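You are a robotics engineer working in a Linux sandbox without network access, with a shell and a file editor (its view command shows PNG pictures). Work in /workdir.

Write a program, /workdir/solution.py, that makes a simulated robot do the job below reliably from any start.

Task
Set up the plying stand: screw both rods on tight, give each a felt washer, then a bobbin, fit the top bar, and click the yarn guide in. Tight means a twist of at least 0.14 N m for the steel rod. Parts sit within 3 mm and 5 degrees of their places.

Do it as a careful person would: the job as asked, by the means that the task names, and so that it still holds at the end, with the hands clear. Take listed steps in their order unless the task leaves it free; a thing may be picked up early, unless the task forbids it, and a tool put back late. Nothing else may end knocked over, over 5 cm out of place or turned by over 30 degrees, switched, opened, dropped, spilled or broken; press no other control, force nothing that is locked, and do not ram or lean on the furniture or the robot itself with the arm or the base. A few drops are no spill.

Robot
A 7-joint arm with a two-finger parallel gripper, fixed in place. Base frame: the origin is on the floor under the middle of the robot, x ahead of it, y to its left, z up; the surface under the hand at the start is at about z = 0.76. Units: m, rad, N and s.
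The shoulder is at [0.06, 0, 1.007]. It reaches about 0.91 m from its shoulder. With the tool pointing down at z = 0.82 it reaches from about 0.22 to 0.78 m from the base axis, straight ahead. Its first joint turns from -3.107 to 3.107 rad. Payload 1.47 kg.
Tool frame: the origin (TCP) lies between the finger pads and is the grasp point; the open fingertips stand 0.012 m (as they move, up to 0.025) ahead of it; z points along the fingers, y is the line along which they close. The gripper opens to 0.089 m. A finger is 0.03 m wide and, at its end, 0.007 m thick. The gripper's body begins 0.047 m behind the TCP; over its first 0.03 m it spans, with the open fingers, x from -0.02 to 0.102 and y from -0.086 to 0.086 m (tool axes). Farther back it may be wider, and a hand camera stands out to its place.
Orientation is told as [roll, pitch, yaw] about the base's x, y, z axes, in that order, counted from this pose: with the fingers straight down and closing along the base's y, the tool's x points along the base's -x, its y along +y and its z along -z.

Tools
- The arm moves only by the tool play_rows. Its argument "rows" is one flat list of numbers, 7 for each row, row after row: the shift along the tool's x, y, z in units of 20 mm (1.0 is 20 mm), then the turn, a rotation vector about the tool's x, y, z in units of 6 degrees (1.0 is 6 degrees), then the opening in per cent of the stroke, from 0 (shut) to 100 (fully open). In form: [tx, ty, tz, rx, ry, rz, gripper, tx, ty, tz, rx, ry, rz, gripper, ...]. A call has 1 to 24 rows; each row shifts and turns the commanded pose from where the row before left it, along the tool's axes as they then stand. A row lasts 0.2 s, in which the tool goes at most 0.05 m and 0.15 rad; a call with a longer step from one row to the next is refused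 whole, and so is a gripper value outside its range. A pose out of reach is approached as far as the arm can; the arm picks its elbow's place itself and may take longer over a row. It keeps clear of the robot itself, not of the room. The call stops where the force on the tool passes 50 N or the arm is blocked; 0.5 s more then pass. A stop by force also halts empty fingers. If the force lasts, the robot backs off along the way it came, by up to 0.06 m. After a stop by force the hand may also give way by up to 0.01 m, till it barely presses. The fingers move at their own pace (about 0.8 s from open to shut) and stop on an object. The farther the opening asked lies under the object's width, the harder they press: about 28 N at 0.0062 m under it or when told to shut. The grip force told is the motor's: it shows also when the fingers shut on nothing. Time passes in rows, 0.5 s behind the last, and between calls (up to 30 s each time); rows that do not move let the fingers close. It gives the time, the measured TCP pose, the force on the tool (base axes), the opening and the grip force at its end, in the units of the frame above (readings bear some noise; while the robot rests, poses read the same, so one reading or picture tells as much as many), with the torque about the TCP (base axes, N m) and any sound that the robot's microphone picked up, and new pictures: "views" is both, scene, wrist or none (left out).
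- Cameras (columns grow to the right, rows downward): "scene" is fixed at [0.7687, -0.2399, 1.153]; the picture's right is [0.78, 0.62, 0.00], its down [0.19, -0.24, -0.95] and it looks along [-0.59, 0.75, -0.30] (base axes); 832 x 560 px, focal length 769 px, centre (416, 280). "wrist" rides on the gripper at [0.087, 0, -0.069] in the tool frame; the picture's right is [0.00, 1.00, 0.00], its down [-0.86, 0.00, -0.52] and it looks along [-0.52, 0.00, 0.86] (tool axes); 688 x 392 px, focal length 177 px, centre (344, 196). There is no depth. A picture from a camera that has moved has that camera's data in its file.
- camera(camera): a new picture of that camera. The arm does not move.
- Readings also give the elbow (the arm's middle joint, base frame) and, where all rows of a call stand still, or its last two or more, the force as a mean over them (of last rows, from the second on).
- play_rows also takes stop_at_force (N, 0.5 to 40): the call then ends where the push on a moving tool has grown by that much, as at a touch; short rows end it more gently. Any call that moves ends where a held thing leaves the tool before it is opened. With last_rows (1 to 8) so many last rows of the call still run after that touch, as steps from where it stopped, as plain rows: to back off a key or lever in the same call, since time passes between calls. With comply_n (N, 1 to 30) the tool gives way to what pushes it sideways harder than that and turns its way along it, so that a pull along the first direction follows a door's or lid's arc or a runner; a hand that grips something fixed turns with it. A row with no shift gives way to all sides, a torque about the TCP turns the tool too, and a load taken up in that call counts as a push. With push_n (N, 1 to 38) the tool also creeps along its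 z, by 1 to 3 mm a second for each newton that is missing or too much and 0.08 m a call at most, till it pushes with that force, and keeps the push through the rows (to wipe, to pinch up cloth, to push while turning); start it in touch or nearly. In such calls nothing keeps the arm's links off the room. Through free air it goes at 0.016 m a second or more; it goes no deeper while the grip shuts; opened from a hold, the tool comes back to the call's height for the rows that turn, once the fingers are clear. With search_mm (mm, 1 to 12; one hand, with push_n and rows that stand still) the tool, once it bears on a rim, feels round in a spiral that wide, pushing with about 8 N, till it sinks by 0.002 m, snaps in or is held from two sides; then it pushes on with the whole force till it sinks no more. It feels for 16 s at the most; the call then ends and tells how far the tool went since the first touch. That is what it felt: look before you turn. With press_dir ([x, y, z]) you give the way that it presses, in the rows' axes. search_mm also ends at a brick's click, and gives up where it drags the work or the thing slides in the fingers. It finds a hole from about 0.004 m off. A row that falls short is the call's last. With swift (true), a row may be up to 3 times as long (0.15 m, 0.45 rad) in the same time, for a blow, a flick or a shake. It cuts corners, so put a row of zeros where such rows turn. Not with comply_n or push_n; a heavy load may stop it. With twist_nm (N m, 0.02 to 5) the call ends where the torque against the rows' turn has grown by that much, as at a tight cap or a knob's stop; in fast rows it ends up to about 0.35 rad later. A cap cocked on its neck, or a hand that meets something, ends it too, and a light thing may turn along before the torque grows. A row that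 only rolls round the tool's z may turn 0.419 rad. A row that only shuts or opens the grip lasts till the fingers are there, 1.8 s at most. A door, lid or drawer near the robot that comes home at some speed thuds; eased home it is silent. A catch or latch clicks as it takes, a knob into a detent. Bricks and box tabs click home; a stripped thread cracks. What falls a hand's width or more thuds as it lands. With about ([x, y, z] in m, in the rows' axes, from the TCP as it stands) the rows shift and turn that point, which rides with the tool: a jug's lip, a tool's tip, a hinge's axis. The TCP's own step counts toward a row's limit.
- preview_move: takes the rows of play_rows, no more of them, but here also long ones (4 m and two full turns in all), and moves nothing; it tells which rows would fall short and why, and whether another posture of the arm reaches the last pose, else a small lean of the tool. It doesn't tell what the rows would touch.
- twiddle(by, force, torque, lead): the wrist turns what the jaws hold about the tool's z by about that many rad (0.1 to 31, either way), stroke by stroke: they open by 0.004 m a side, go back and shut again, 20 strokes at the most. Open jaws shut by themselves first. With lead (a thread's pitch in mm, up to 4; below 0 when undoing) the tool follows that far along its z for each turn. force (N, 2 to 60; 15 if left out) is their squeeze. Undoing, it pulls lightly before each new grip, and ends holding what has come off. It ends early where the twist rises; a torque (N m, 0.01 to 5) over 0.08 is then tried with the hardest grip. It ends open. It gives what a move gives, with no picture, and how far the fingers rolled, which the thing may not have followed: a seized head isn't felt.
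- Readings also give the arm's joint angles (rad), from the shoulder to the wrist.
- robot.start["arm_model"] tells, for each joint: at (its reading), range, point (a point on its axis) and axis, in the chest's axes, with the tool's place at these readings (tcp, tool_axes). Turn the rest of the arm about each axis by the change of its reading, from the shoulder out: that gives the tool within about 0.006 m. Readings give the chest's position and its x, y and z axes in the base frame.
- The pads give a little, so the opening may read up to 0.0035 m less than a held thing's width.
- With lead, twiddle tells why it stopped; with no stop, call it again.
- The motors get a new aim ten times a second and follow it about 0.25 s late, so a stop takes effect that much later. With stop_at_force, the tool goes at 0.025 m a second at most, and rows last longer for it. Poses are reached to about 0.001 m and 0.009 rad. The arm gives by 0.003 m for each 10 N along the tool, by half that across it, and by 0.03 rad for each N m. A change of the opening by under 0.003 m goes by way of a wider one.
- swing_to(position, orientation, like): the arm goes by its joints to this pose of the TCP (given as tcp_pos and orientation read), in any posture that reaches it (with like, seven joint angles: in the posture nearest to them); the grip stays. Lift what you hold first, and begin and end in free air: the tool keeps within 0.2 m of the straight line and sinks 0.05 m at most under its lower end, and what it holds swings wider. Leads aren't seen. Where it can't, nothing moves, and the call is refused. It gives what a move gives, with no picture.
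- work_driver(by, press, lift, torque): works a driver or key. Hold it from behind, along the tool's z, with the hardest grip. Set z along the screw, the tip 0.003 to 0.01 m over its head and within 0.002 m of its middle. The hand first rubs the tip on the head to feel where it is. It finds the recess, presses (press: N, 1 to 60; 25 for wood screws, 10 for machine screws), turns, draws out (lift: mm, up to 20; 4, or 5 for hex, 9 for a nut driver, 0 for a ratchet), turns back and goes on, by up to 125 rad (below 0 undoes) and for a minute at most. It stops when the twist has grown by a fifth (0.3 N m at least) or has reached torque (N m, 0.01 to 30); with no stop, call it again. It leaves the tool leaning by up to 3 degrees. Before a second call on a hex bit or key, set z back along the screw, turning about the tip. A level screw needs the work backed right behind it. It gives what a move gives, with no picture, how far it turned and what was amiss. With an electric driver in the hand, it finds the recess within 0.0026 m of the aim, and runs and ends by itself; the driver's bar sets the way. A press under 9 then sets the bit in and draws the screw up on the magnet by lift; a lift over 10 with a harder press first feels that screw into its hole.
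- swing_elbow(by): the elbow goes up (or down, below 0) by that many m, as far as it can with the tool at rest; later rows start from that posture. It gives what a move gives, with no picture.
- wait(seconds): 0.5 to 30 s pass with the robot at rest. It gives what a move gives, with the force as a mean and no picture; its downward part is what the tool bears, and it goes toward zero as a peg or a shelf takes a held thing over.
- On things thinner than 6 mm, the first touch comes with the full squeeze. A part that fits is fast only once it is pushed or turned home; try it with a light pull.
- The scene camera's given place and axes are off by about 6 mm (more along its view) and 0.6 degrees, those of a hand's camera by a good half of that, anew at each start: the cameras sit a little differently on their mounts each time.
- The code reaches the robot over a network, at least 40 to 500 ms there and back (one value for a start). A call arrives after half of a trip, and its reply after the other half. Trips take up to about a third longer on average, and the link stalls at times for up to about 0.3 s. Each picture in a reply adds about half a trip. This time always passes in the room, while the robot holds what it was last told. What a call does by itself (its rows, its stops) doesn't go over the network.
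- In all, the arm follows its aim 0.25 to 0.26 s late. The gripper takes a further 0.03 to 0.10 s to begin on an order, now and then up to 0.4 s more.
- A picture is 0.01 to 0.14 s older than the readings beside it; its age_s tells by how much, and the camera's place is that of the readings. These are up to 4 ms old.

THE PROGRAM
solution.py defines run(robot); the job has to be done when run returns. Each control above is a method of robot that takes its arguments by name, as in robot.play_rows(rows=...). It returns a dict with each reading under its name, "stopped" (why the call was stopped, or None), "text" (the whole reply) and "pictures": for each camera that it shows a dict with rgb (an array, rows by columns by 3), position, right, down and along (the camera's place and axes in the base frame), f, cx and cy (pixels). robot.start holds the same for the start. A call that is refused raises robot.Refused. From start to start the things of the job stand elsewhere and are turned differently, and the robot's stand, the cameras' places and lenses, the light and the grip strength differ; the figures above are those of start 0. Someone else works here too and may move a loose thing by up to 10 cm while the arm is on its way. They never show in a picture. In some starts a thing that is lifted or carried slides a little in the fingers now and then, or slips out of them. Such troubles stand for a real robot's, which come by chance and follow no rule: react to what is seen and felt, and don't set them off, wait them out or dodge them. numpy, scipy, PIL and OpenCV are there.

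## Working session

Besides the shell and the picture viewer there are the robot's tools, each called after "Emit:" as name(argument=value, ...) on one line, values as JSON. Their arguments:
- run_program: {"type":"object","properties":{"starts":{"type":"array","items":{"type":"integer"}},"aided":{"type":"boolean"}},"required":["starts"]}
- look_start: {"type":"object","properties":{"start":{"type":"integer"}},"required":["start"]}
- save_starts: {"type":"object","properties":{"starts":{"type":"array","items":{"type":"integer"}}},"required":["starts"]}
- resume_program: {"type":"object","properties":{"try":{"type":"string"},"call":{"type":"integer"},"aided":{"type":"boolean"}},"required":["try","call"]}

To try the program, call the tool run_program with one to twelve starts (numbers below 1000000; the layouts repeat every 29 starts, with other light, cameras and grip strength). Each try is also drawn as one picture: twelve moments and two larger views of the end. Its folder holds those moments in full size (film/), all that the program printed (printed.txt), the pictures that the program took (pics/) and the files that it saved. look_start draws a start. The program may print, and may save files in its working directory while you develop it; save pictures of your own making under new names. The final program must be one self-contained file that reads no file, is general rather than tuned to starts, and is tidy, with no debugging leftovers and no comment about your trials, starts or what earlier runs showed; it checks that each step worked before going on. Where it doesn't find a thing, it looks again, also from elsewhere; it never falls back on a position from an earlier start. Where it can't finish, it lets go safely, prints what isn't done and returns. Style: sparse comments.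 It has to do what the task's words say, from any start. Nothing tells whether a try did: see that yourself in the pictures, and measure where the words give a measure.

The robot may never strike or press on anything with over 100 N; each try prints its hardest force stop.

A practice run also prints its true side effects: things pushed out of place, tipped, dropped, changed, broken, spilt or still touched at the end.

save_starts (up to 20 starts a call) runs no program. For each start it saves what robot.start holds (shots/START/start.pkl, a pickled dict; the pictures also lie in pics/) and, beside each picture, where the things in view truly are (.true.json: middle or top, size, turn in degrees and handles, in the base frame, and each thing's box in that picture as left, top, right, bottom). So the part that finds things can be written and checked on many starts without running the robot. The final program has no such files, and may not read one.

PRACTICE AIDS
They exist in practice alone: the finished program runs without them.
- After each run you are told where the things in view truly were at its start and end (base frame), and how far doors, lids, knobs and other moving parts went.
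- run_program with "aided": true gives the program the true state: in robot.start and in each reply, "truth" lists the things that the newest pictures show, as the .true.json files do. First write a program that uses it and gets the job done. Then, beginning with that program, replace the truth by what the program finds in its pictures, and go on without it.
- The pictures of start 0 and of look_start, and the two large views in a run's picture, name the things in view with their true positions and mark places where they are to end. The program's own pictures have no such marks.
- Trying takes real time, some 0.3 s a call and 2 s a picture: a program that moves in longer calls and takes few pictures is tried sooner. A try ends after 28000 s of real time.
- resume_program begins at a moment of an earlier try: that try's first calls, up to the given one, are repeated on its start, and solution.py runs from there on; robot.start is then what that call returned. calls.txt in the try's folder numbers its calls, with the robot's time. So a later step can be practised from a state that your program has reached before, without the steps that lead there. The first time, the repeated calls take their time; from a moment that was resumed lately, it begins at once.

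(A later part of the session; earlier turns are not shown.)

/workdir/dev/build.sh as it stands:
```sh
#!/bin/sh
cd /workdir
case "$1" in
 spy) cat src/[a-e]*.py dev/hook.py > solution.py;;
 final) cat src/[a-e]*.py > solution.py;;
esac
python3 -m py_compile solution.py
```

View /workdir/v/ov.png

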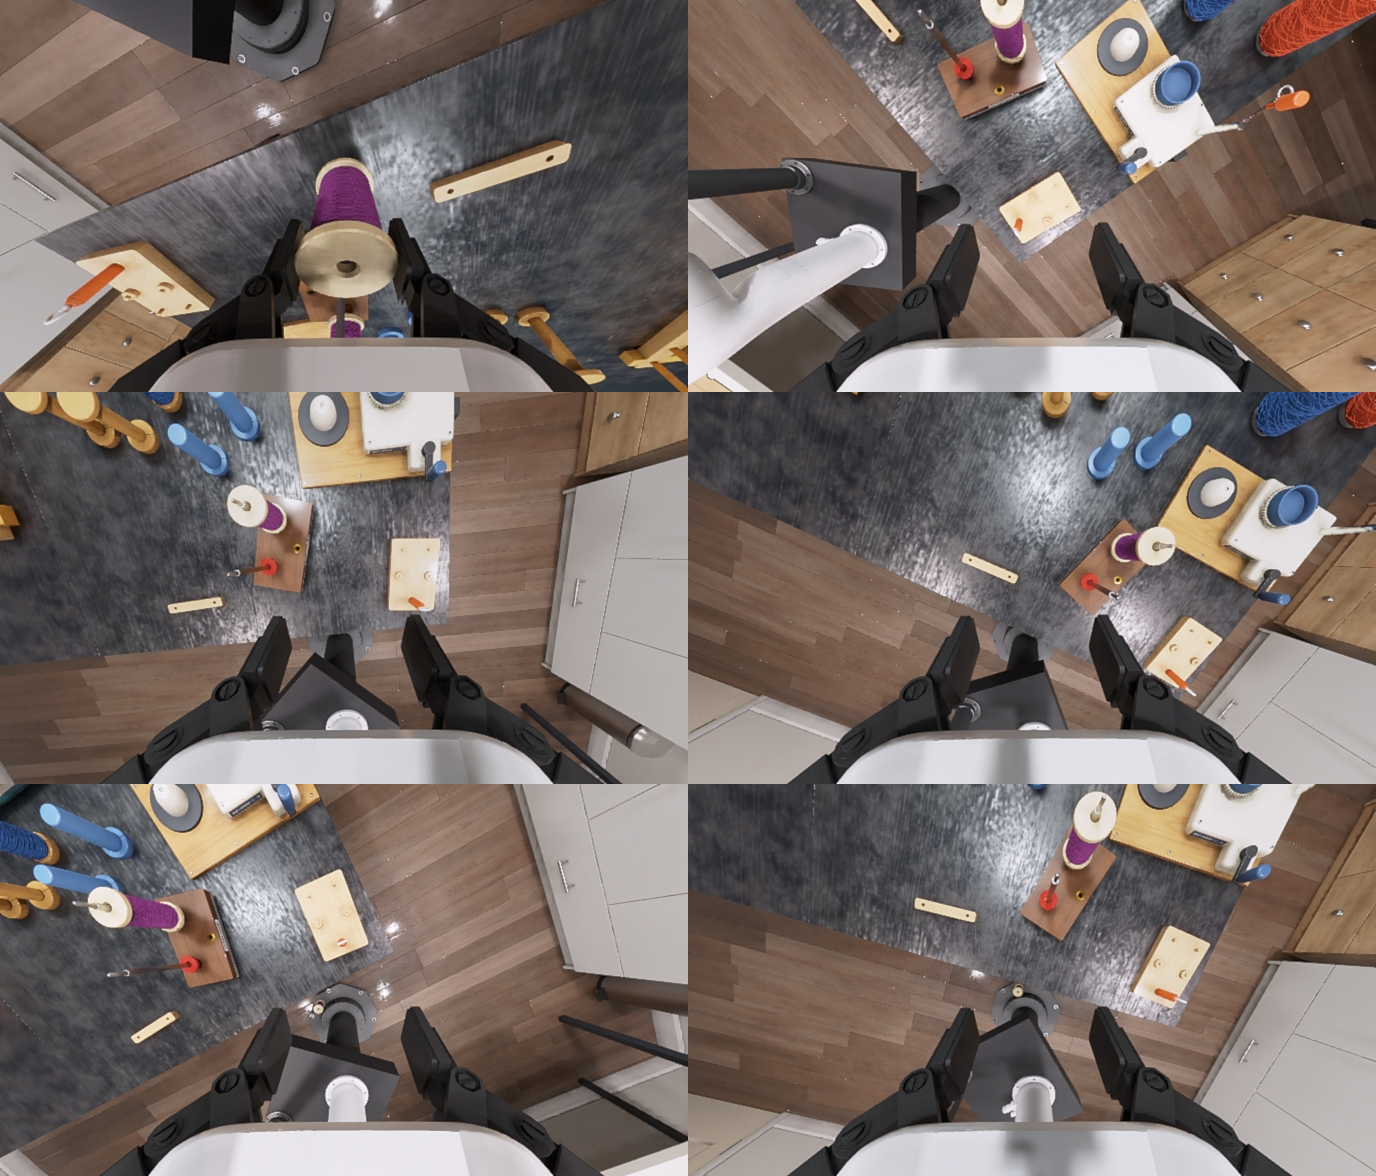

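```bash
cd /workdir; cat src/a_geometry.py src/b_parts.py
```

```text
"""Set up the plying stand: rods, felt washers, bobbins, top bar and yarn guide."""
from collections import Counter
from dataclasses import dataclass, replace
from functools import partial
from itertools import combinations_with_replacement

import cv2
import numpy as np
from scipy import linalg, ndimage
from scipy.spatial.transform import Rotation

rad = np.radians
UP = np.array([0.0, 0.0, 1.0])
FLIP = np.diag([1.0, -1.0, -1.0])
SHOULDER = np.array([0.06, 0.0])

TABLE = 0.76
BASE_TOP = 0.789
STUD_TOP = 0.798
FOOT_TOP = 0.805
ROD_SHOULDER = 0.924
ROD_TOP = 0.945
STUDS = ((0.05, 0.016), (-0.05, 0.016))
SOCKET = (0.0, -0.036)


class Trouble(Exception):
    """A step did not go as planned."""


class Cramped(Trouble):
    """The hand has no room or reach for a part."""


class Lost(Exception):
    """A part cannot be found from any viewpoint."""


def wrap(angle):
    return (angle + np.pi) % (2 * np.pi) - np.pi


def spin(angle):
    c, s = np.cos(angle), np.sin(angle)
    return np.array([[c, -s], [s, c]])


def bearing(points):
    points = np.asarray(points)
    return np.arctan2(points[..., 1] - SHOULDER[1], points[..., 0] - SHOULDER[0])


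def lookout(side, radius=0.47, turn=0.0):
    """A pose high over the table, at this bearing, from which the hand camera sees the work."""
    return np.r_[SHOULDER + radius * np.array([np.cos(side), np.sin(side)]), 1.1, side + turn, 0, -0.35]


# A pose is [x, y, z, heading, roll, tilt] of the TCP. The heading points to the camera's
# side of the hand, and a positive tilt leans the hand back to that side.
def axes_of(poses):
    angles = np.asarray(poses)[..., 3:]
    return Rotation.from_euler("ZXY", angles.reshape(-1, 3)).as_matrix().reshape(*angles.shape, 3) @ FLIP


def pose_for(point, grip, heading, tilt=0.0, roll=0.0):
    """The poses that put the tool-frame point grip at point."""
    angles = np.stack(np.broadcast_arrays(heading, roll, tilt), -1).astype(float)
    poses = np.concatenate([np.zeros_like(angles), angles], -1)
    poses[..., :3] = point - axes_of(poses) @ grip
    return poses


def hold_for(grip, tilt, height):
    """A part's place in the tool frame when it is gripped upright, at this height on it."""
    local = np.eye(4)
    local[:3, :3] = axes_of([0, 0, 0, 0, 0, tilt]).T
    local[:3, 3] = grip - height * local[:3, 2]
    return local


def holding(local, point, headings, rolls=0.0):
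    """The poses in which a part held at local stands on point, turned and rolled so."""
    angles = np.stack(np.broadcast_arrays(headings, rolls), -1).reshape(-1, 2)
    axes = Rotation.from_euler("ZX", angles).as_matrix() @ local[:3, :3].T
    return np.column_stack([point - axes @ local[:3, 3], Rotation.from_matrix(axes @ FLIP).as_euler("ZXY")])


def swivel(poses):
    """The heading as the wrist has it: counted from straight away from the robot."""
    return wrap(poses[..., 3] - bearing(poses))


def raised(poses, height):
    return poses + np.r_[0, 0, height, 0, 0, 0]


def swung(poses, angles, limit=np.inf):
    """The poses swung round the robot by these angles, and drawn in to a distance of limit."""
    side = bearing(poses) + angles
    radius = np.minimum(limit, np.linalg.norm(poses[:, :2] - SHOULDER, axis=1))
    return np.column_stack([SHOULDER[0] + radius * np.cos(side), SHOULDER[1] + radius * np.sin(side),
                            poses[:, 2], poses[:, 3] + angles, poses[:, 4:]])


def between(keys, step=0.04, turn=0.12):
    """Poses along the key poses, swinging round the robot so that the wrist stays in range."""
    keys = np.array(keys, float)
    side = np.unwrap(bearing(keys))
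    polar = np.column_stack([side, np.linalg.norm(keys[:, :2] - SHOULDER, axis=1), keys[:, 2],
                             wrap(keys[:, 3] - side), keys[:, 4:]])
    path = [polar[:1]]
    for a, b in zip(polar, polar[1:]):
        d = b - a
        length = np.linalg.norm([d[0] * max(a[1], b[1]), d[1], d[2]])
        count = int(np.ceil(max(length / step, np.linalg.norm([d[0] + d[3], d[4], d[5]]) / turn) - 1e-6))
        path.append(np.linspace(a, b, count + 1)[1:])
    side, radius, z, heading, roll, tilt = np.vstack(path).T
    return np.column_stack([SHOULDER[0] + radius * np.cos(side), SHOULDER[1] + radius * np.sin(side),
                            z, side + heading, roll, tilt])


class Kinematics:
    """How comfortably the arm reaches poses with its elbow up."""

    FREE = [0, 1, 3, 4, 5, 6]

    def __init__(self, start):
        model = start["arm_model"]
        chest = np.array(start["chest position"])
        self.at, self.axis = np.array(model["at"]), np.array(model["axis"])
        self.point, self.tcp = np.array(model["point"]) + chest, np.array(model["tcp"]) + chest
        self.tool = np.array(model["tool_axes"]).T

    def forward(self, q):
        turn, shift = np.tile(np.eye(3), (len(q), 1, 1)), np.zeros((len(q), 3))
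        axes, points = [], []
        for j in range(7):
            axes.append(turn @ self.axis[j])
            points.append(turn @ self.point[j] + shift)
            joint = Rotation.from_rotvec(axes[j] * (q[:, j:j + 1] - self.at[j])).as_matrix()
            turn, shift = joint @ turn, np.einsum("nij,nj->ni", joint, shift - points[j]) + points[j]
        tcp = turn @ self.tcp + shift
        jacobian = np.stack([np.hstack([np.cross(a, tcp - p), a]) for a, p in zip(axes, points)], -1)
        return tcp, turn @ self.tool, jacobian

    def solve(self, poses):
        side, axes = bearing(poses), axes_of(poses)
        q = np.tile([0.0, 0.4, 0.0, 1.5, 0.0, 1.3, 0.0], (len(poses), 1))
        q[:, 0], q[:, 6] = side, wrap(side - poses[:, 3])
        for _ in range(14):
            tcp, tool, jacobian = self.forward(q)
            error = np.hstack([poses[:, :3] - tcp,
                               Rotation.from_matrix(axes @ tool.transpose(0, 2, 1)).as_rotvec()])
            j = jacobian[:, :, self.FREE]
            jt = j.transpose(0, 2, 1)
            step = np.linalg.solve(jt @ j + 1e-4 * np.eye(6), jt @ error[..., None])[..., 0]
            q[:, self.FREE] += step / np.maximum(1, np.abs(step).max(1, keepdims=True) / 0.5)
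        return q, np.linalg.norm(error, axis=1) < 0.002

    def room(self, poses):
        """Joint travel left before a stretched elbow, a straight wrist or a limit (rad)."""
        q, solved = self.solve(poses.reshape(-1, 6))
        left = np.min([q[:, 3] - 0.42, 2.95 - q[:, 3], 2.6 - np.abs(q[:, 4]), q[:, 5] - 0.15,
                       2.9 - q[:, 5], 2.95 - np.abs(q[:, 6])], axis=0)
        return np.where(solved, left, -1.0).reshape(poses.shape[:-1])


def fingertip(gap):
    return np.interp(gap, [0.022, 0.038, 0.058, 0.089], [0.025, 0.024, 0.0212, 0.012])


def prism(outline, half_width):
    """Points on the sides of an extruded polygon, as (across, along the extrusion, z)."""
    corners = np.array(outline, float)
    edge = np.vstack([np.linspace(a, b, int(np.linalg.norm(b - a) / 9) + 2)[1:]
                      for a, b in zip(corners, np.roll(corners, -1, 0))])
    layers = np.linspace(-half_width, half_width, 2 * int(half_width / 9) + 3)
    return np.array([(u, v, z) for u, z in edge for v in layers]) / 1000


def hand_pieces(gap):
    """The surfaces of the fingers, body, plug, camera and wrist in the tool frame."""
    half, tip = 500 * gap, 1000 * fingertip(gap)
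    finger = prism([(half, tip), (half + 7, tip), (half + 14, tip - 25), (half + 22, tip - 45),
                    (51 + 0.78 * half, -38 - 0.6 * half), (50, -90), (half, tip - 45)], 15)[:, [1, 0, 2]]
    ring = np.linspace(0, 2 * np.pi, 24, endpoint=False)
    wrist = [np.column_stack([r * np.cos(ring), r * np.sin(ring), 0 * ring + z])
             for r, z in ((0.045, -0.15), (0.05, -0.175), (0.08, -0.2), (0.125, -0.25))]
    return [finger, finger * [1, -1, 1],
            prism([(-22, -47), (22, -47), (36, -145), (-36, -145)], 50),
            prism([(-33, -80), (-55, -80), (-55, -120), (-33, -120)], 16),
            prism([(75, -83), (96, -66), (107, -85), (86, -101), (36, -130), (36, -118)], 14),
            *wrist]


def hand_points(gap):
    return np.vstack(hand_pieces(gap))


def block(centre, top, radius=0.0, half=(0.0, 0.0), yaw=0.0):
    """An obstacle: a rounded rectangle that stands on the table."""
    return [centre[0], centre[1], yaw, half[0], half[1], radius, top]


def clearance(poses, points, blocks, enough=0.04):
    """The least distance from the tool-frame points to the obstacles, for each pose."""
    flat = poses.reshape(-1, 6)
    cloud = (points @ axes_of(flat).transpose(0, 2, 1) + flat[:, None, :3]).astype(np.float32)
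    least = np.full(cloud.shape[:2], enough, np.float32)
    for x, y, yaw, half_x, half_y, radius, top in blocks:
        span = np.hypot(half_x, half_y) + radius + enough
        near = (cloud[..., 2] < top + enough) & (np.abs(cloud[..., 0] - x) < span)
        p = cloud[near]
        local = np.abs((p[:, :2] - (x, y)) @ spin(yaw)) - (half_x, half_y)
        aside = np.linalg.norm(np.maximum(local, 0), axis=1) + np.minimum(local.max(1), 0) - radius
        above = p[:, 2] - top
        distance = np.where((aside > 0) & (above > 0), np.hypot(aside, above), np.maximum(aside, above))
        least[near] = np.minimum(least[near], distance)
    return least.min(1).reshape(poses.shape[:-1])


def pad_point(tilt, gap, depth):
    """The point between the pads that leaves their lowest corner depth below it."""
    x = np.clip(0.02 * np.sin(tilt), -0.006, 0.006)
    return np.array([x, 0, fingertip(gap) - (depth - (0.015 - abs(x)) * abs(np.sin(tilt))) / np.cos(tilt)])


@dataclass
class Solid:
    """An upright cylinder or box in a part's frame.

    The cue is the colour that marks it out. Of its outline the pictures are searched for the
    top, the bottom, the sides, and the crease between the top face and the near side.
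    """
    low: float
    high: float
    radius: float = 0.0
    half: tuple = (0.0, 0.0)
    at: tuple = (0.0, 0.0)
    cue: str = ""
    edges: str = "top bottom sides"

    def rim(self):
        """Points round the solid, their outward normals and their spacing."""
        if self.radius:
            turn = np.linspace(0, 2 * np.pi, 36, endpoint=False)
            normals = np.column_stack([np.cos(turn), np.sin(turn)])
            return self.at + self.radius * normals, normals, self.radius * turn[1]
        points, normals = [], []
        for normal in np.array([(1, 0), (0, 1), (-1, 0), (0, -1)]):
            reach = np.abs(normal[::-1]) @ self.half - 0.006
            for along in np.linspace(-reach, reach, int(2 * reach / 0.004) + 1):
                points.append(normal * self.half + along * normal[::-1])
                normals.append(normal)
        return np.array(points) + self.at, np.array(normals, float), 0.004

    def shell(self):
        points = self.rim()[0][::3]
        return np.vstack([np.column_stack([points, np.full(len(points), z)]) for z in (self.low, self.high)])

    def outline(self, eye):
        """The edges that show from eye, as rows of point, tangent, outward normal and spacing."""
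        points, normals, spacing = self.rim()
        facing = np.sum((eye[:2] - points) * normals, axis=1) > 0
        above = eye[2] > self.high
        rims = {"top": (self.high, facing != above), "crease": (self.high, facing & above),
                "bottom": (self.low, facing != (eye[2] < self.low))}
        rows = [(*p, z, -n[1] * spacing, n[0] * spacing, 0, *n, 0)
                for name, (z, shown) in rims.items() if name in self.edges
                for p, n in zip(points[shown], normals[shown])]
        towards = eye[:2] - self.at
        if "sides" in self.edges and 0 < self.radius < np.linalg.norm(towards):
            heights = np.arange(self.low + 0.002, self.high - 0.001, 0.004)
            for sign in (-1, 1):
                n = spin(sign * np.arccos(self.radius / np.linalg.norm(towards))) @ towards / np.linalg.norm(towards)
                rows += [(*(self.at + self.radius * n), z, 0, 0, 0.004, *n, 0) for z in heights]
        return np.reshape(rows, (-1, 3, 3))

    def hides(self, eye, points):
        """Whether the solid stands between the eye and these points, or nearly so."""
        ray = points - eye
        slab = (np.array([[self.low], [self.high]]) - eye[2]) / (ray[:, 2] + 1e-9)
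        enter, leave = np.maximum(slab.min(0), 0), np.minimum(slab.max(0), 1 - 0.002 / np.linalg.norm(ray, axis=1))
        nearest = ray[:, :2] @ (self.at - eye[:2]) / (np.sum(ray[:, :2] ** 2, axis=1) + 1e-12)
        passes = eye[:2] + np.stack([enter, np.clip(nearest, enter, leave), leave])[..., None] * ray[:, :2]
        aside = np.linalg.norm(np.maximum(np.abs(passes - self.at) - self.half, 0), axis=-1).min(0)
        return (enter < leave) & (aside < self.radius + 0.0015)


def disc(height, radius, at=(0.0, 0.0), cue="dark"):
    return Solid(height, height, radius, at=at, cue=cue, edges="top crease")


SOLIDS = {
    "base": [Solid(0, 0.029, half=(0.1, 0.055), cue="wood", edges="top crease"),
             disc(0.029, 0.0093, SOCKET, "brass"), disc(0.029, 0.0048, SOCKET),
             *[Solid(0.029, 0.038, 0.004, at=stud) for stud in STUDS]],
    "board": [Solid(0, 0.018, half=(0.055, 0.085), cue="bright", edges="top crease")],
    "rod": [disc(0.0153, 0.0122, cue="brass"), Solid(0.0007, 0.0155, 0.0122, cue="dull", edges="bottom sides"),
            Solid(0.016, 0.135, 0.005), Solid(0.135, 0.156, 0.003)],
    "washer": [Solid(0.0005, 0.0055, 0.0187, cue="red")],
    "bobbin": [Solid(0.0925, 0.0995, 0.0288, cue="pale"), Solid(0.008, 0.092, 0.0244, cue="purple", edges="sides"),
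               Solid(0.0005, 0.0072, 0.0288, cue="pale")],
    "bar": [Solid(0, 0.014, half=(0.068, 0.011), cue="bright", edges="top crease"),
            disc(0.014, 0.0037, (-0.05, 0)), disc(0.014, 0.0037, (0.05, 0))],
    "guide": [Solid(0.015, 0.066, 0.009, cue="red", edges="bottom sides"),
              Solid(0, 0.014, 0.004), Solid(0.066, 0.092, 0.0105)],
}
LYING_SOLIDS = {
    "rod": [Solid(0.0007, 0.0155, 0.0122, cue="brass"), Solid(0.016, 0.135, 0.005, cue="steel", edges="sides"),
            Solid(0.135, 0.156, 0.003, cue="steel", edges="top sides")],
    "bobbin": SOLIDS["bobbin"],
    "guide": [SOLIDS["guide"][0], Solid(0, 0.014, 0.004, cue="brass", edges="bottom sides"), SOLIDS["guide"][2]],
}
EDGEWISE_BAR = [Solid(0, 0.022, half=(0.068, 0.007), cue="bright", edges="top crease")]
HAND = "hand"


def placement(x, y, z, yaw=0.0):
    matrix = np.eye(4)
    matrix[:2, :2], matrix[:3, 3] = spin(yaw), (x, y, z)
    return matrix


def yaw_of(matrix):
    return np.arctan2(matrix[1, 0], matrix[0, 0])


def lean_of(matrix, headings):
    """How far a frame's z axis leans towards these headings."""
    x, y, z = matrix[:3, 2]
    return np.arctan2(x * np.cos(headings) + y * np.sin(headings), z)


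def apply(matrix, points):
    return np.asarray(points) @ matrix[:3, :3].T + matrix[:3, 3]


@dataclass
class Seat:
    """A place for a part on a holder, or on the table if that is None. The heights are those
    of the part's underside when it sits, and when it begins to engage."""
    holder: object
    at: tuple
    height: float
    entry: float


@dataclass(eq=False)
class Part:
    """A thing and its place on its holder: another thing, the hand, or none if it is loose.

    It came from its home and belongs on its goal. It is askew if it may lean on something.
    A bar that has fallen may stand edgewise.
    """
    kind: str
    holder: object = None
    local: np.ndarray = None
    askew: bool = False
    edgewise: bool = False
    home: Seat = None
    goal: Seat = None

    @property
    def lying(self):
        loose = self.holder is None and self.local is not None
        return loose and self.kind in LYING_SOLIDS and self.local[2, 2] < 0.7

    @property
    def solids(self):
        return EDGEWISE_BAR if self.edgewise else (LYING_SOLIDS if self.lying else SOLIDS)[self.kind]

    @property
    def height(self):
        return max(solid.high for solid in self.solids)

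    def shell(self):
        return np.vstack([solid.shell() for solid in self.solids])

    def faces(self, lying):
        """The level shapes by which the part is sought from above."""
        if not lying:
            return EDGEWISE_BAR if self.edgewise else SOLIDS[self.kind][:1]
        solids = LYING_SOLIDS[self.kind][:2]
        return [Solid(0, solids[0].radius, half=(solid.radius, (solid.high - solid.low) / 2),
                      at=(0, (self.height - solid.high - solid.low) / 2), cue=solid.cue) for solid in solids]

    def resting(self, x, y, ground, yaw, lying, lean=0.0):
        """The part's frame when it rests there on level ground, upright or on its side."""
        if not lying:
            return placement(x, y, ground, yaw)
        rise, slope = (0.0086, rad(3.6)) if self.kind == "rod" else (SOLIDS[self.kind][0].radius, 0)
        middle = placement(x, y, ground + rise)
        middle[:3, :3] = Rotation.from_euler("ZX", (yaw, np.pi / 2 + slope + lean)).as_matrix()
        return middle @ placement(0, 0, -self.height / 2)
```

```bash
cd /workdir; cat src/c_arm.py src/d1_view.py src/d2_tracker.py; awk 'length>120' src/*.py; python3 -m pyflakes solution.py 2>&1 | head
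```

```text
class Arm:
    """The robot's moves, in terms of poses, and its latest readings."""

    STROKE = 0.089

    def __init__(self, robot):
        self.robot = robot
        self.kinematics = Kinematics(robot.start)
        self.opening = self.STROKE
        self.sounds = ""
        self.read(robot.start)

    def read(self, reply):
        self.reply = reply
        self.axes = Rotation.from_euler("xyz", reply["orientation"]).as_matrix() @ np.diag([-1.0, 1, -1])
        self.pose = np.r_[reply["tcp_pos"], Rotation.from_matrix(self.axes @ FLIP).as_euler("ZXY")]
        self.tool = np.vstack([np.column_stack([self.axes, self.pose[:3]]), (0, 0, 0, 1)])
        self.gap = reply["finger_gap"]
        self.sounds += str(reply.get("heard", ""))

    @property
    def clicked(self):
        return self.sounds.rfind("snap") > self.sounds.rfind("pop")

    @property
    def down(self):
        return (self.axes.T @ -UP).tolist()

    def at(self, point):
        return self.pose[:3] + self.axes @ point

    def play(self, path, **options):
        """Follows the path from its first pose on; False if the call was stopped."""
        axes = axes_of(path)
        back = axes[:-1].transpose(0, 2, 1)
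        shift = np.einsum("nij,nj->ni", back, np.diff(path[:, :3], axis=0)) / 0.02
        turn = Rotation.from_matrix(back @ axes[1:]).as_rotvec() / rad(6)
        rows = np.column_stack([shift, turn, np.full(len(shift), 100 * self.opening / self.STROKE)])
        for first in range(0, len(rows), 24):
            self.read(self.robot.play_rows(rows=rows[first:first + 24].ravel().tolist(), **options))
            if self.reply["stopped"]:
                return False
        return True

    def shift(self, by, step=0.02, **options):
        count = max(1, int(np.ceil(np.linalg.norm(by) / step)))
        return self.play(np.linspace(self.pose, self.pose + np.r_[by, 0, 0, 0], count + 1), **options)

    def settle(self, pose):
        """Makes up the last small error exactly, in the present posture."""
        if (np.linalg.norm(pose[:3] - self.pose[:3]) > 0.02
                or Rotation.from_matrix(axes_of(pose).T @ self.axes).magnitude() > 0.15):
            raise Trouble("the hand did not get to its place")
        self.swing(pose, list(self.reply["joint angles"]))

    def swing(self, pose, like=None):
        """Goes by the joints into a posture like the given one, or else into the plain one."""
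        like = like or self.kinematics.solve(pose[None])[0][0].tolist()
        orientation = Rotation.from_matrix(axes_of(pose) @ np.diag([-1.0, 1, -1])).as_euler("xyz")
        try:
            self.read(self.robot.swing_to(position=pose[:3].tolist(), orientation=orientation.tolist(), like=like))
        except self.robot.Refused:
            self.play(between([self.pose, pose]))

    def raise_elbow(self):
        if abs(self.reply["joint angles"][2]) > 0.4:
            self.read(self.robot.swing_elbow(by=0.3))

    def grip(self, opening):
        self.opening = opening
        self.play(np.array([self.pose, self.pose]))

    def press(self, force):
        """Presses down, feeling round for a hole."""
        self.play(np.array([self.pose] * 3), push_n=force, search_mm=4, press_dir=self.down)

    def rest(self):
        self.read(self.robot.wait(seconds=0.5))

    def twist(self, point):
        """The torque on the hand about the vertical through point."""
        return self.reply["ft_torque"][2] + np.cross(self.pose[:3] - point, self.reply["ft_force"])[2]


# Mixes of red, green and blue that fall off from the inside of a thing to its outside.
CUES = {
    "wood": [(1, 0, -1)],
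    "brass": [(0, 1, -1)],
    "dull": [(0, 0, -1)],
    "red": [(1, -1, 0)],
    "purple": [(0, -1, 1)],
    "pale": [(0, 0.6, 0), (0, 1, -1)],
    "bright": [(0.3, 0.3, 0)],
    "steel": [(0, 0, 0.6), (-0.3, 0, 0)],
    "dark": [(-0.5, -0.5, 0)],
}


def sample(image, pixels):
    x, y = np.moveaxis(np.clip(pixels, -1e4, 1e4).astype(np.float32), -1, 0)
    return cv2.remap(image, x, y, cv2.INTER_LINEAR) if x.size else x


class View:
    """A picture; mount is the correction (shift and turn) to its camera's given place."""

    def __init__(self, picture, mount=np.zeros(6)):
        image = picture["rgb"].astype(np.float32)
        flat = image[::4, ::4].reshape(-1, 3)
        light = flat.mean(1)
        grey = flat[(np.ptp(flat, axis=1) < 0.22 * light) & (light > 30) & (light < 200)]
        self.image = image * (grey.mean() / grey.mean(0) if len(grey) > 100 else np.float32(1))
        self.free = np.pad(np.ones(np.subtract(image.shape[:2], 8), np.uint8), 4)
        self.given = np.column_stack([picture["right"], picture["down"], picture["along"]]), picture["position"]
        self.focus, self.centre = picture["f"], np.array([picture["cx"], picture["cy"]]) - 0.5
        self.adjust(mount)

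    def adjust(self, mount):
        axes, place = self.given
        self.axes, self.eye = axes @ Rotation.from_rotvec(mount[3:]).as_matrix(), place + axes @ mount[:3]

    def project(self, points):
        local = (points - self.eye) @ self.axes
        return self.centre + self.focus * local[..., :2] / np.maximum(local[..., 2:], 1e-3)

    def cast(self, pixels, height):
        """Where the rays through these pixels meet the level at this height."""
        rays = np.column_stack([(pixels - self.centre) / self.focus, np.ones(len(pixels))]) @ self.axes.T
        return self.eye + rays * (height - self.eye[2]) / np.minimum(rays[:, 2:], -1e-3)

    def mask_hand(self, tool, gap):
        left, right, body = hand_pieces(gap)[:3]
        for piece in (left, right, body + (0.003, 0, 0.005)):
            points = apply(tool, piece)
            corners = self.project(points[(points - self.eye) @ self.axes[:, 2] > 0.015])
            cv2.fillConvexPoly(self.free, cv2.convexHull(corners.round().astype(np.int32)), 0)

    def shows(self, points):
        return sample(self.free, self.project(points)[None])[0] > 0

    def crossings(self, pixels, normals, cue, reach):
        """The colour steps within reach along each normal: their offsets and strengths."""
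        steps = np.arange(-round(2 * reach) - 2, round(2 * reach) + 3) / 2
        line = pixels[:, None] + steps[:, None] * normals[:, None]
        aside = normals[:, None, ::-1] * (1, -1)
        colours = sum(sample(self.image, line + k * aside) for k in (-1, 0, 1)) / 3
        fall = -2 * ndimage.gaussian_filter1d(colours, 1.2, axis=1, order=1, mode="nearest")
        fall = (fall @ np.transpose(CUES[cue])).max(-1)
        before, here, after = fall[:, :-2], fall[:, 1:-1], fall[:, 2:]
        peak = (here >= before) & (here > after) & (here > 3)
        offsets = steps[1:-1] + 0.25 * (before - after) / np.minimum(before - 2 * here + after, -1e-6) * peak
        return offsets, peak * here ** 2 / (here ** 2 + 8 ** 2)

    def proposals(self, faces, around, span):
        """Likely places (x, y, yaw) of some level faces, from their rims in a view from straight above."""
        rims = [face.rim()[:2] for face in faces]
        cell = 0.003
        size = int(max(np.linalg.norm(points, axis=1).max() for points, _ in rims) / cell) + 2
        ticks = np.arange(-span - size * cell, span + size * cell, cell)
        grid = np.stack(np.broadcast_arrays(around[0] + ticks, around[1] + ticks[:, None], TABLE + faces[0].high), -1)
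        pixels = self.project(grid)
        yaws = [0.0] if faces[0].radius else rad(np.arange(0, 180 * len(faces), 4))
        scores = np.zeros((len(yaws), len(ticks) - 2 * size, len(ticks) - 2 * size), np.float32)
        for face, (points, normals) in zip(faces, rims):
            plan = sample(self.image @ np.float32(CUES[face.cue][0]), pixels)
            slope = np.dstack([ndimage.gaussian_filter(plan, 1.2, order=order) for order in ((0, 1), (1, 0))])
            slope *= sample(cv2.erode(self.free, np.ones((5, 5))), pixels)[..., None]
            slope /= -np.linalg.norm(slope, axis=2, keepdims=True) - 4
            for score, yaw in zip(scores, yaws):
                pattern = np.zeros((2 * size + 1, 2 * size + 1, 2), np.float32)
                column, row = (points @ spin(yaw).T / cell).round().astype(int).T + size
                pattern[row, column] = normals @ spin(yaw).T
                score += cv2.matchTemplate(slope, pattern, cv2.TM_CCORR) / len(points) / len(faces)
        best, turn = scores.max(0), scores.argmax(0)
        peaks = np.argwhere((best == ndimage.maximum_filter(best, 9)) & (best > 0.25))
        return [(*grid[row + size, column + size, :2], yaws[turn[row, column]])
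                for row, column in sorted(peaks, key=lambda peak: -best[tuple(peak)])]


class Tracker:
    """A Kalman filter for the camera's mounting and the parts' places, fed by edges in pictures.

    Each has six entries in the state, a shift and a turn, in the axes of what holds it.
    """

    def __init__(self, arm, parts):
        self.arm, self.parts = arm, parts
        self.mount = np.zeros(6)
        self.spread = np.zeros((6 * len(parts) + 6,) * 2)
        self.spread[:6, :6] = np.diag([0.003] * 3 + [0.006] * 3) ** 2

    def frame(self, part):
        if part is None or part is HAND:
            return np.eye(4) if part is None else self.arm.tool
        return self.frame(part.holder) @ part.local

    def root(self, part):
        return part if part.holder in (None, HAND) else self.root(part.holder)

    def family(self, body):
        return [part for part in self.parts if self.root(part) is body]

    def placed(self):
        return [part for part in self.parts if self.root(part).local is not None]

    def slot(self, part):
        first = 6 * self.parts.index(part) + 6
        return slice(first, first + 6)

    def state(self):
        places = [(part.holder, part.local, part.askew, part.edgewise) for part in self.parts]
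        return self.mount, self.spread.copy(), places

    def restore(self, state):
        self.mount, self.spread = state[0], state[1].copy()
        for part, place in zip(self.parts, state[2]):
            part.holder, part.local, part.askew, part.edgewise = place

    def set_place(self, part, local, shift, turn, pivot=0.0):
        part.local = local
        self.spread[self.slot(part)] = self.spread[:, self.slot(part)] = 0
        self.loosen(part, shift, turn, pivot)

    def loosen(self, part, shift, turn, pivot=0.0):
        """Adds doubt in mm, and in degrees about a point on the part's axis: along the room's
        axes for a loose part, else along its own."""
        axes = part.local[:3, :3] if part.holder else np.eye(3)
        modes = np.block([[axes, np.cross(axes.T, -pivot * part.local[:3, 2]).T], [0 * axes, axes]])
        modes *= np.r_[np.multiply(shift, 0.001), rad(turn)]
        self.spread[self.slot(part), self.slot(part)] += modes @ modes.T

    def nudge(self, step):
        self.mount = self.mount + step[:6]
        for part in self.placed():
            shift, turn = step[self.slot(part)].reshape(2, 3)
            part.local = part.local.copy()
            part.local[:3, 3] += shift
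            part.local[:3, :3] = Rotation.from_rotvec(turn).as_matrix() @ part.local[:3, :3]

    def gradient(self, part, points, ways):
        """How the state moves these points of the part along these directions."""
        rows = np.zeros((len(points), len(self.spread)))
        while part not in (None, HAND):
            axes = self.frame(part.holder)[:3, :3]
            lever = points - self.frame(part)[:3, 3]
            rows[:, self.slot(part)] = np.hstack([ways @ axes, np.cross(lever, ways) @ axes])
            part = part.holder
        return rows

    def measure(self, part, height):
        """Takes in that the part's underside is at this height."""
        origin = self.frame(part)[:3, 3]
        row = self.gradient(part, origin[None], UP[None])[0]
        gain = self.spread @ row / (row @ self.spread @ row + 0.0005 ** 2)
        self.spread -= np.outer(gain, row @ self.spread)
        self.nudge(gain * (height - origin[2]))

    def marks(self, view, parts):
        """For each solid, the pixels of its edges in view, their normals, gradients and weights."""
        view.adjust(self.mount)
        owners, rows = [], []
        for part in parts:
            frame = self.frame(part)
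            for solid in (solid for solid in part.solids if solid.cue):
                owners.append((part, solid))
                rows.append(solid.outline(apply(np.linalg.inv(frame), view.eye)) @ frame[:3, :3].T)
                rows[-1][:, 0] += frame[:3, 3]
        index = np.repeat(np.arange(len(rows)), [len(group) for group in rows])
        points, tangents, outward = np.vstack(rows).transpose(1, 0, 2)
        pixels = view.project(points)
        shown = view.shows(points)
        for part in self.placed():
            back = np.linalg.inv(self.frame(part))
            for solid in (solid for solid in part.solids if solid.high > solid.low):
                own = np.array([p is part and s is solid for p, s in owners])[index]
                shown[shown] = own[shown] | ~solid.hides(apply(back, view.eye), apply(back, points[shown]))
        along = view.project(points + tangents / 10) - pixels
        length = np.linalg.norm(along, axis=1) + 1e-9
        normals = along[:, ::-1] * (1, -1) / length[:, None]
        normals *= np.sign(np.sum(normals * (view.project(points + outward / 1000) - pixels), axis=1))[:, None]
        local = (points - view.eye) @ view.axes
        pull = np.column_stack([view.focus * normals, -np.sum(normals * (pixels - view.centre), axis=1)])
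        pull /= local[:, 2:]
        marks = []
        for number, (part, solid) in enumerate(owners):
            mine = shown & (index == number)
            if 10 * length[mine].sum() > 8:
                gradient = self.gradient(part, points[mine], pull[mine] @ view.axes.T)
                gradient[:, :6] = -np.hstack([pull[mine], np.cross(local[mine], pull[mine])])
                marks.append((part, solid, pixels[mine], normals[mine], gradient, np.minimum(1, 10 * length[mine] / 3)))
        return marks

    def fit(self, view, parts):
        """Moves the estimate onto the picture's edges. Gives the share of the outline that was
        found, how much of the outline is in view, and the move's square in standard deviations."""
        size, total, narrowing = len(self.spread), np.zeros(len(self.spread)), 1.5
        for _ in range(3):
            marks = self.marks(view, parts) if parts else []
            if not marks:
                return 0.0, 0.0, 0.0
            # Each solid may also look a little swollen or shifted in one picture.
            slack = [np.column_stack([np.full(len(normals), 1.5 if part.holder is HAND else 0.3), 0.12 * normals])
                     for part, _, _, normals, *_ in marks]
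            rows = np.hstack([np.vstack([mark[4] for mark in marks]), linalg.block_diag(*slack)])
            prior = linalg.block_diag(self.spread, np.eye(3 * len(marks)))
            doubt = np.sqrt(np.sum(rows @ prior * rows, axis=1)).clip(0, 8)
            reach = 2.5 + 2 * narrowing * doubt.max()
            found = [view.crossings(pixels, normals, solid.cue, reach) for _, solid, pixels, normals, *_ in marks]
            offsets, strengths = (np.vstack(half) for half in zip(*found))
            weights = np.concatenate([mark[5] for mark in marks])
            start = np.r_[total, np.zeros(3 * len(marks))]
            step = np.zeros(len(prior))
            for _ in range(4):
                width = np.maximum(0.8, narrowing * doubt)
                narrowing *= 0.72
                trust = strengths * np.exp(-0.5 * ((offsets - (rows @ step)[:, None]) / width[:, None]) ** 2)
                offset, trust = offsets[np.arange(len(rows)), trust.argmax(1)], trust.max(1)
                weighted = rows.T * weights * trust / (0.5 * width) ** 2
                posterior = np.linalg.solve(np.eye(len(prior)) + prior @ weighted @ rows, prior)
                step = posterior @ weighted @ (offset + rows @ start) - start
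            self.nudge(step[:size])
            total += step[:size]
        self.spread = (posterior + posterior.T)[:size, :size] / 2
        ends = np.cumsum([0] + [len(mark[5]) for mark in marks[:-1]])
        amounts = np.add.reduceat(weights, ends)
        share = np.average(np.add.reduceat(weights * trust, ends) / amounts, weights=amounts ** 0.5)
        return share, amounts.sum(), total @ (weighted @ (offset - rows @ step))[:size]

    def fit_all(self, views, parts):
        shares, amounts, strains = np.transpose([self.fit(view, parts) for view in views])
        return shares @ amounts / (amounts.sum() + 1e-9), amounts.sum(), strains.sum()

    def trial(self, views, parts):
        state = self.state()
        result = self.fit_all(views, parts)
        self.restore(state)
        return result
python3.13: No module named pyflakes
```

```bash
cd /workdir; dev/build.sh final; wc -l solution.py; grep -n "open(\|truth\|DROP\|pickle" solution.py; tail -5 solution.py; md5sum solution.py
```

```text
1697 solution.py
        try:
            ending()
        except Exception as error:
            print(f"Trouble in leaving the work: {error}.")
    print("Not done: " + ", ".join(name for name, *_ in left) if left else "The plying stand is set up.")
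c447739d7399b761271892f95a139323  solution.py
```

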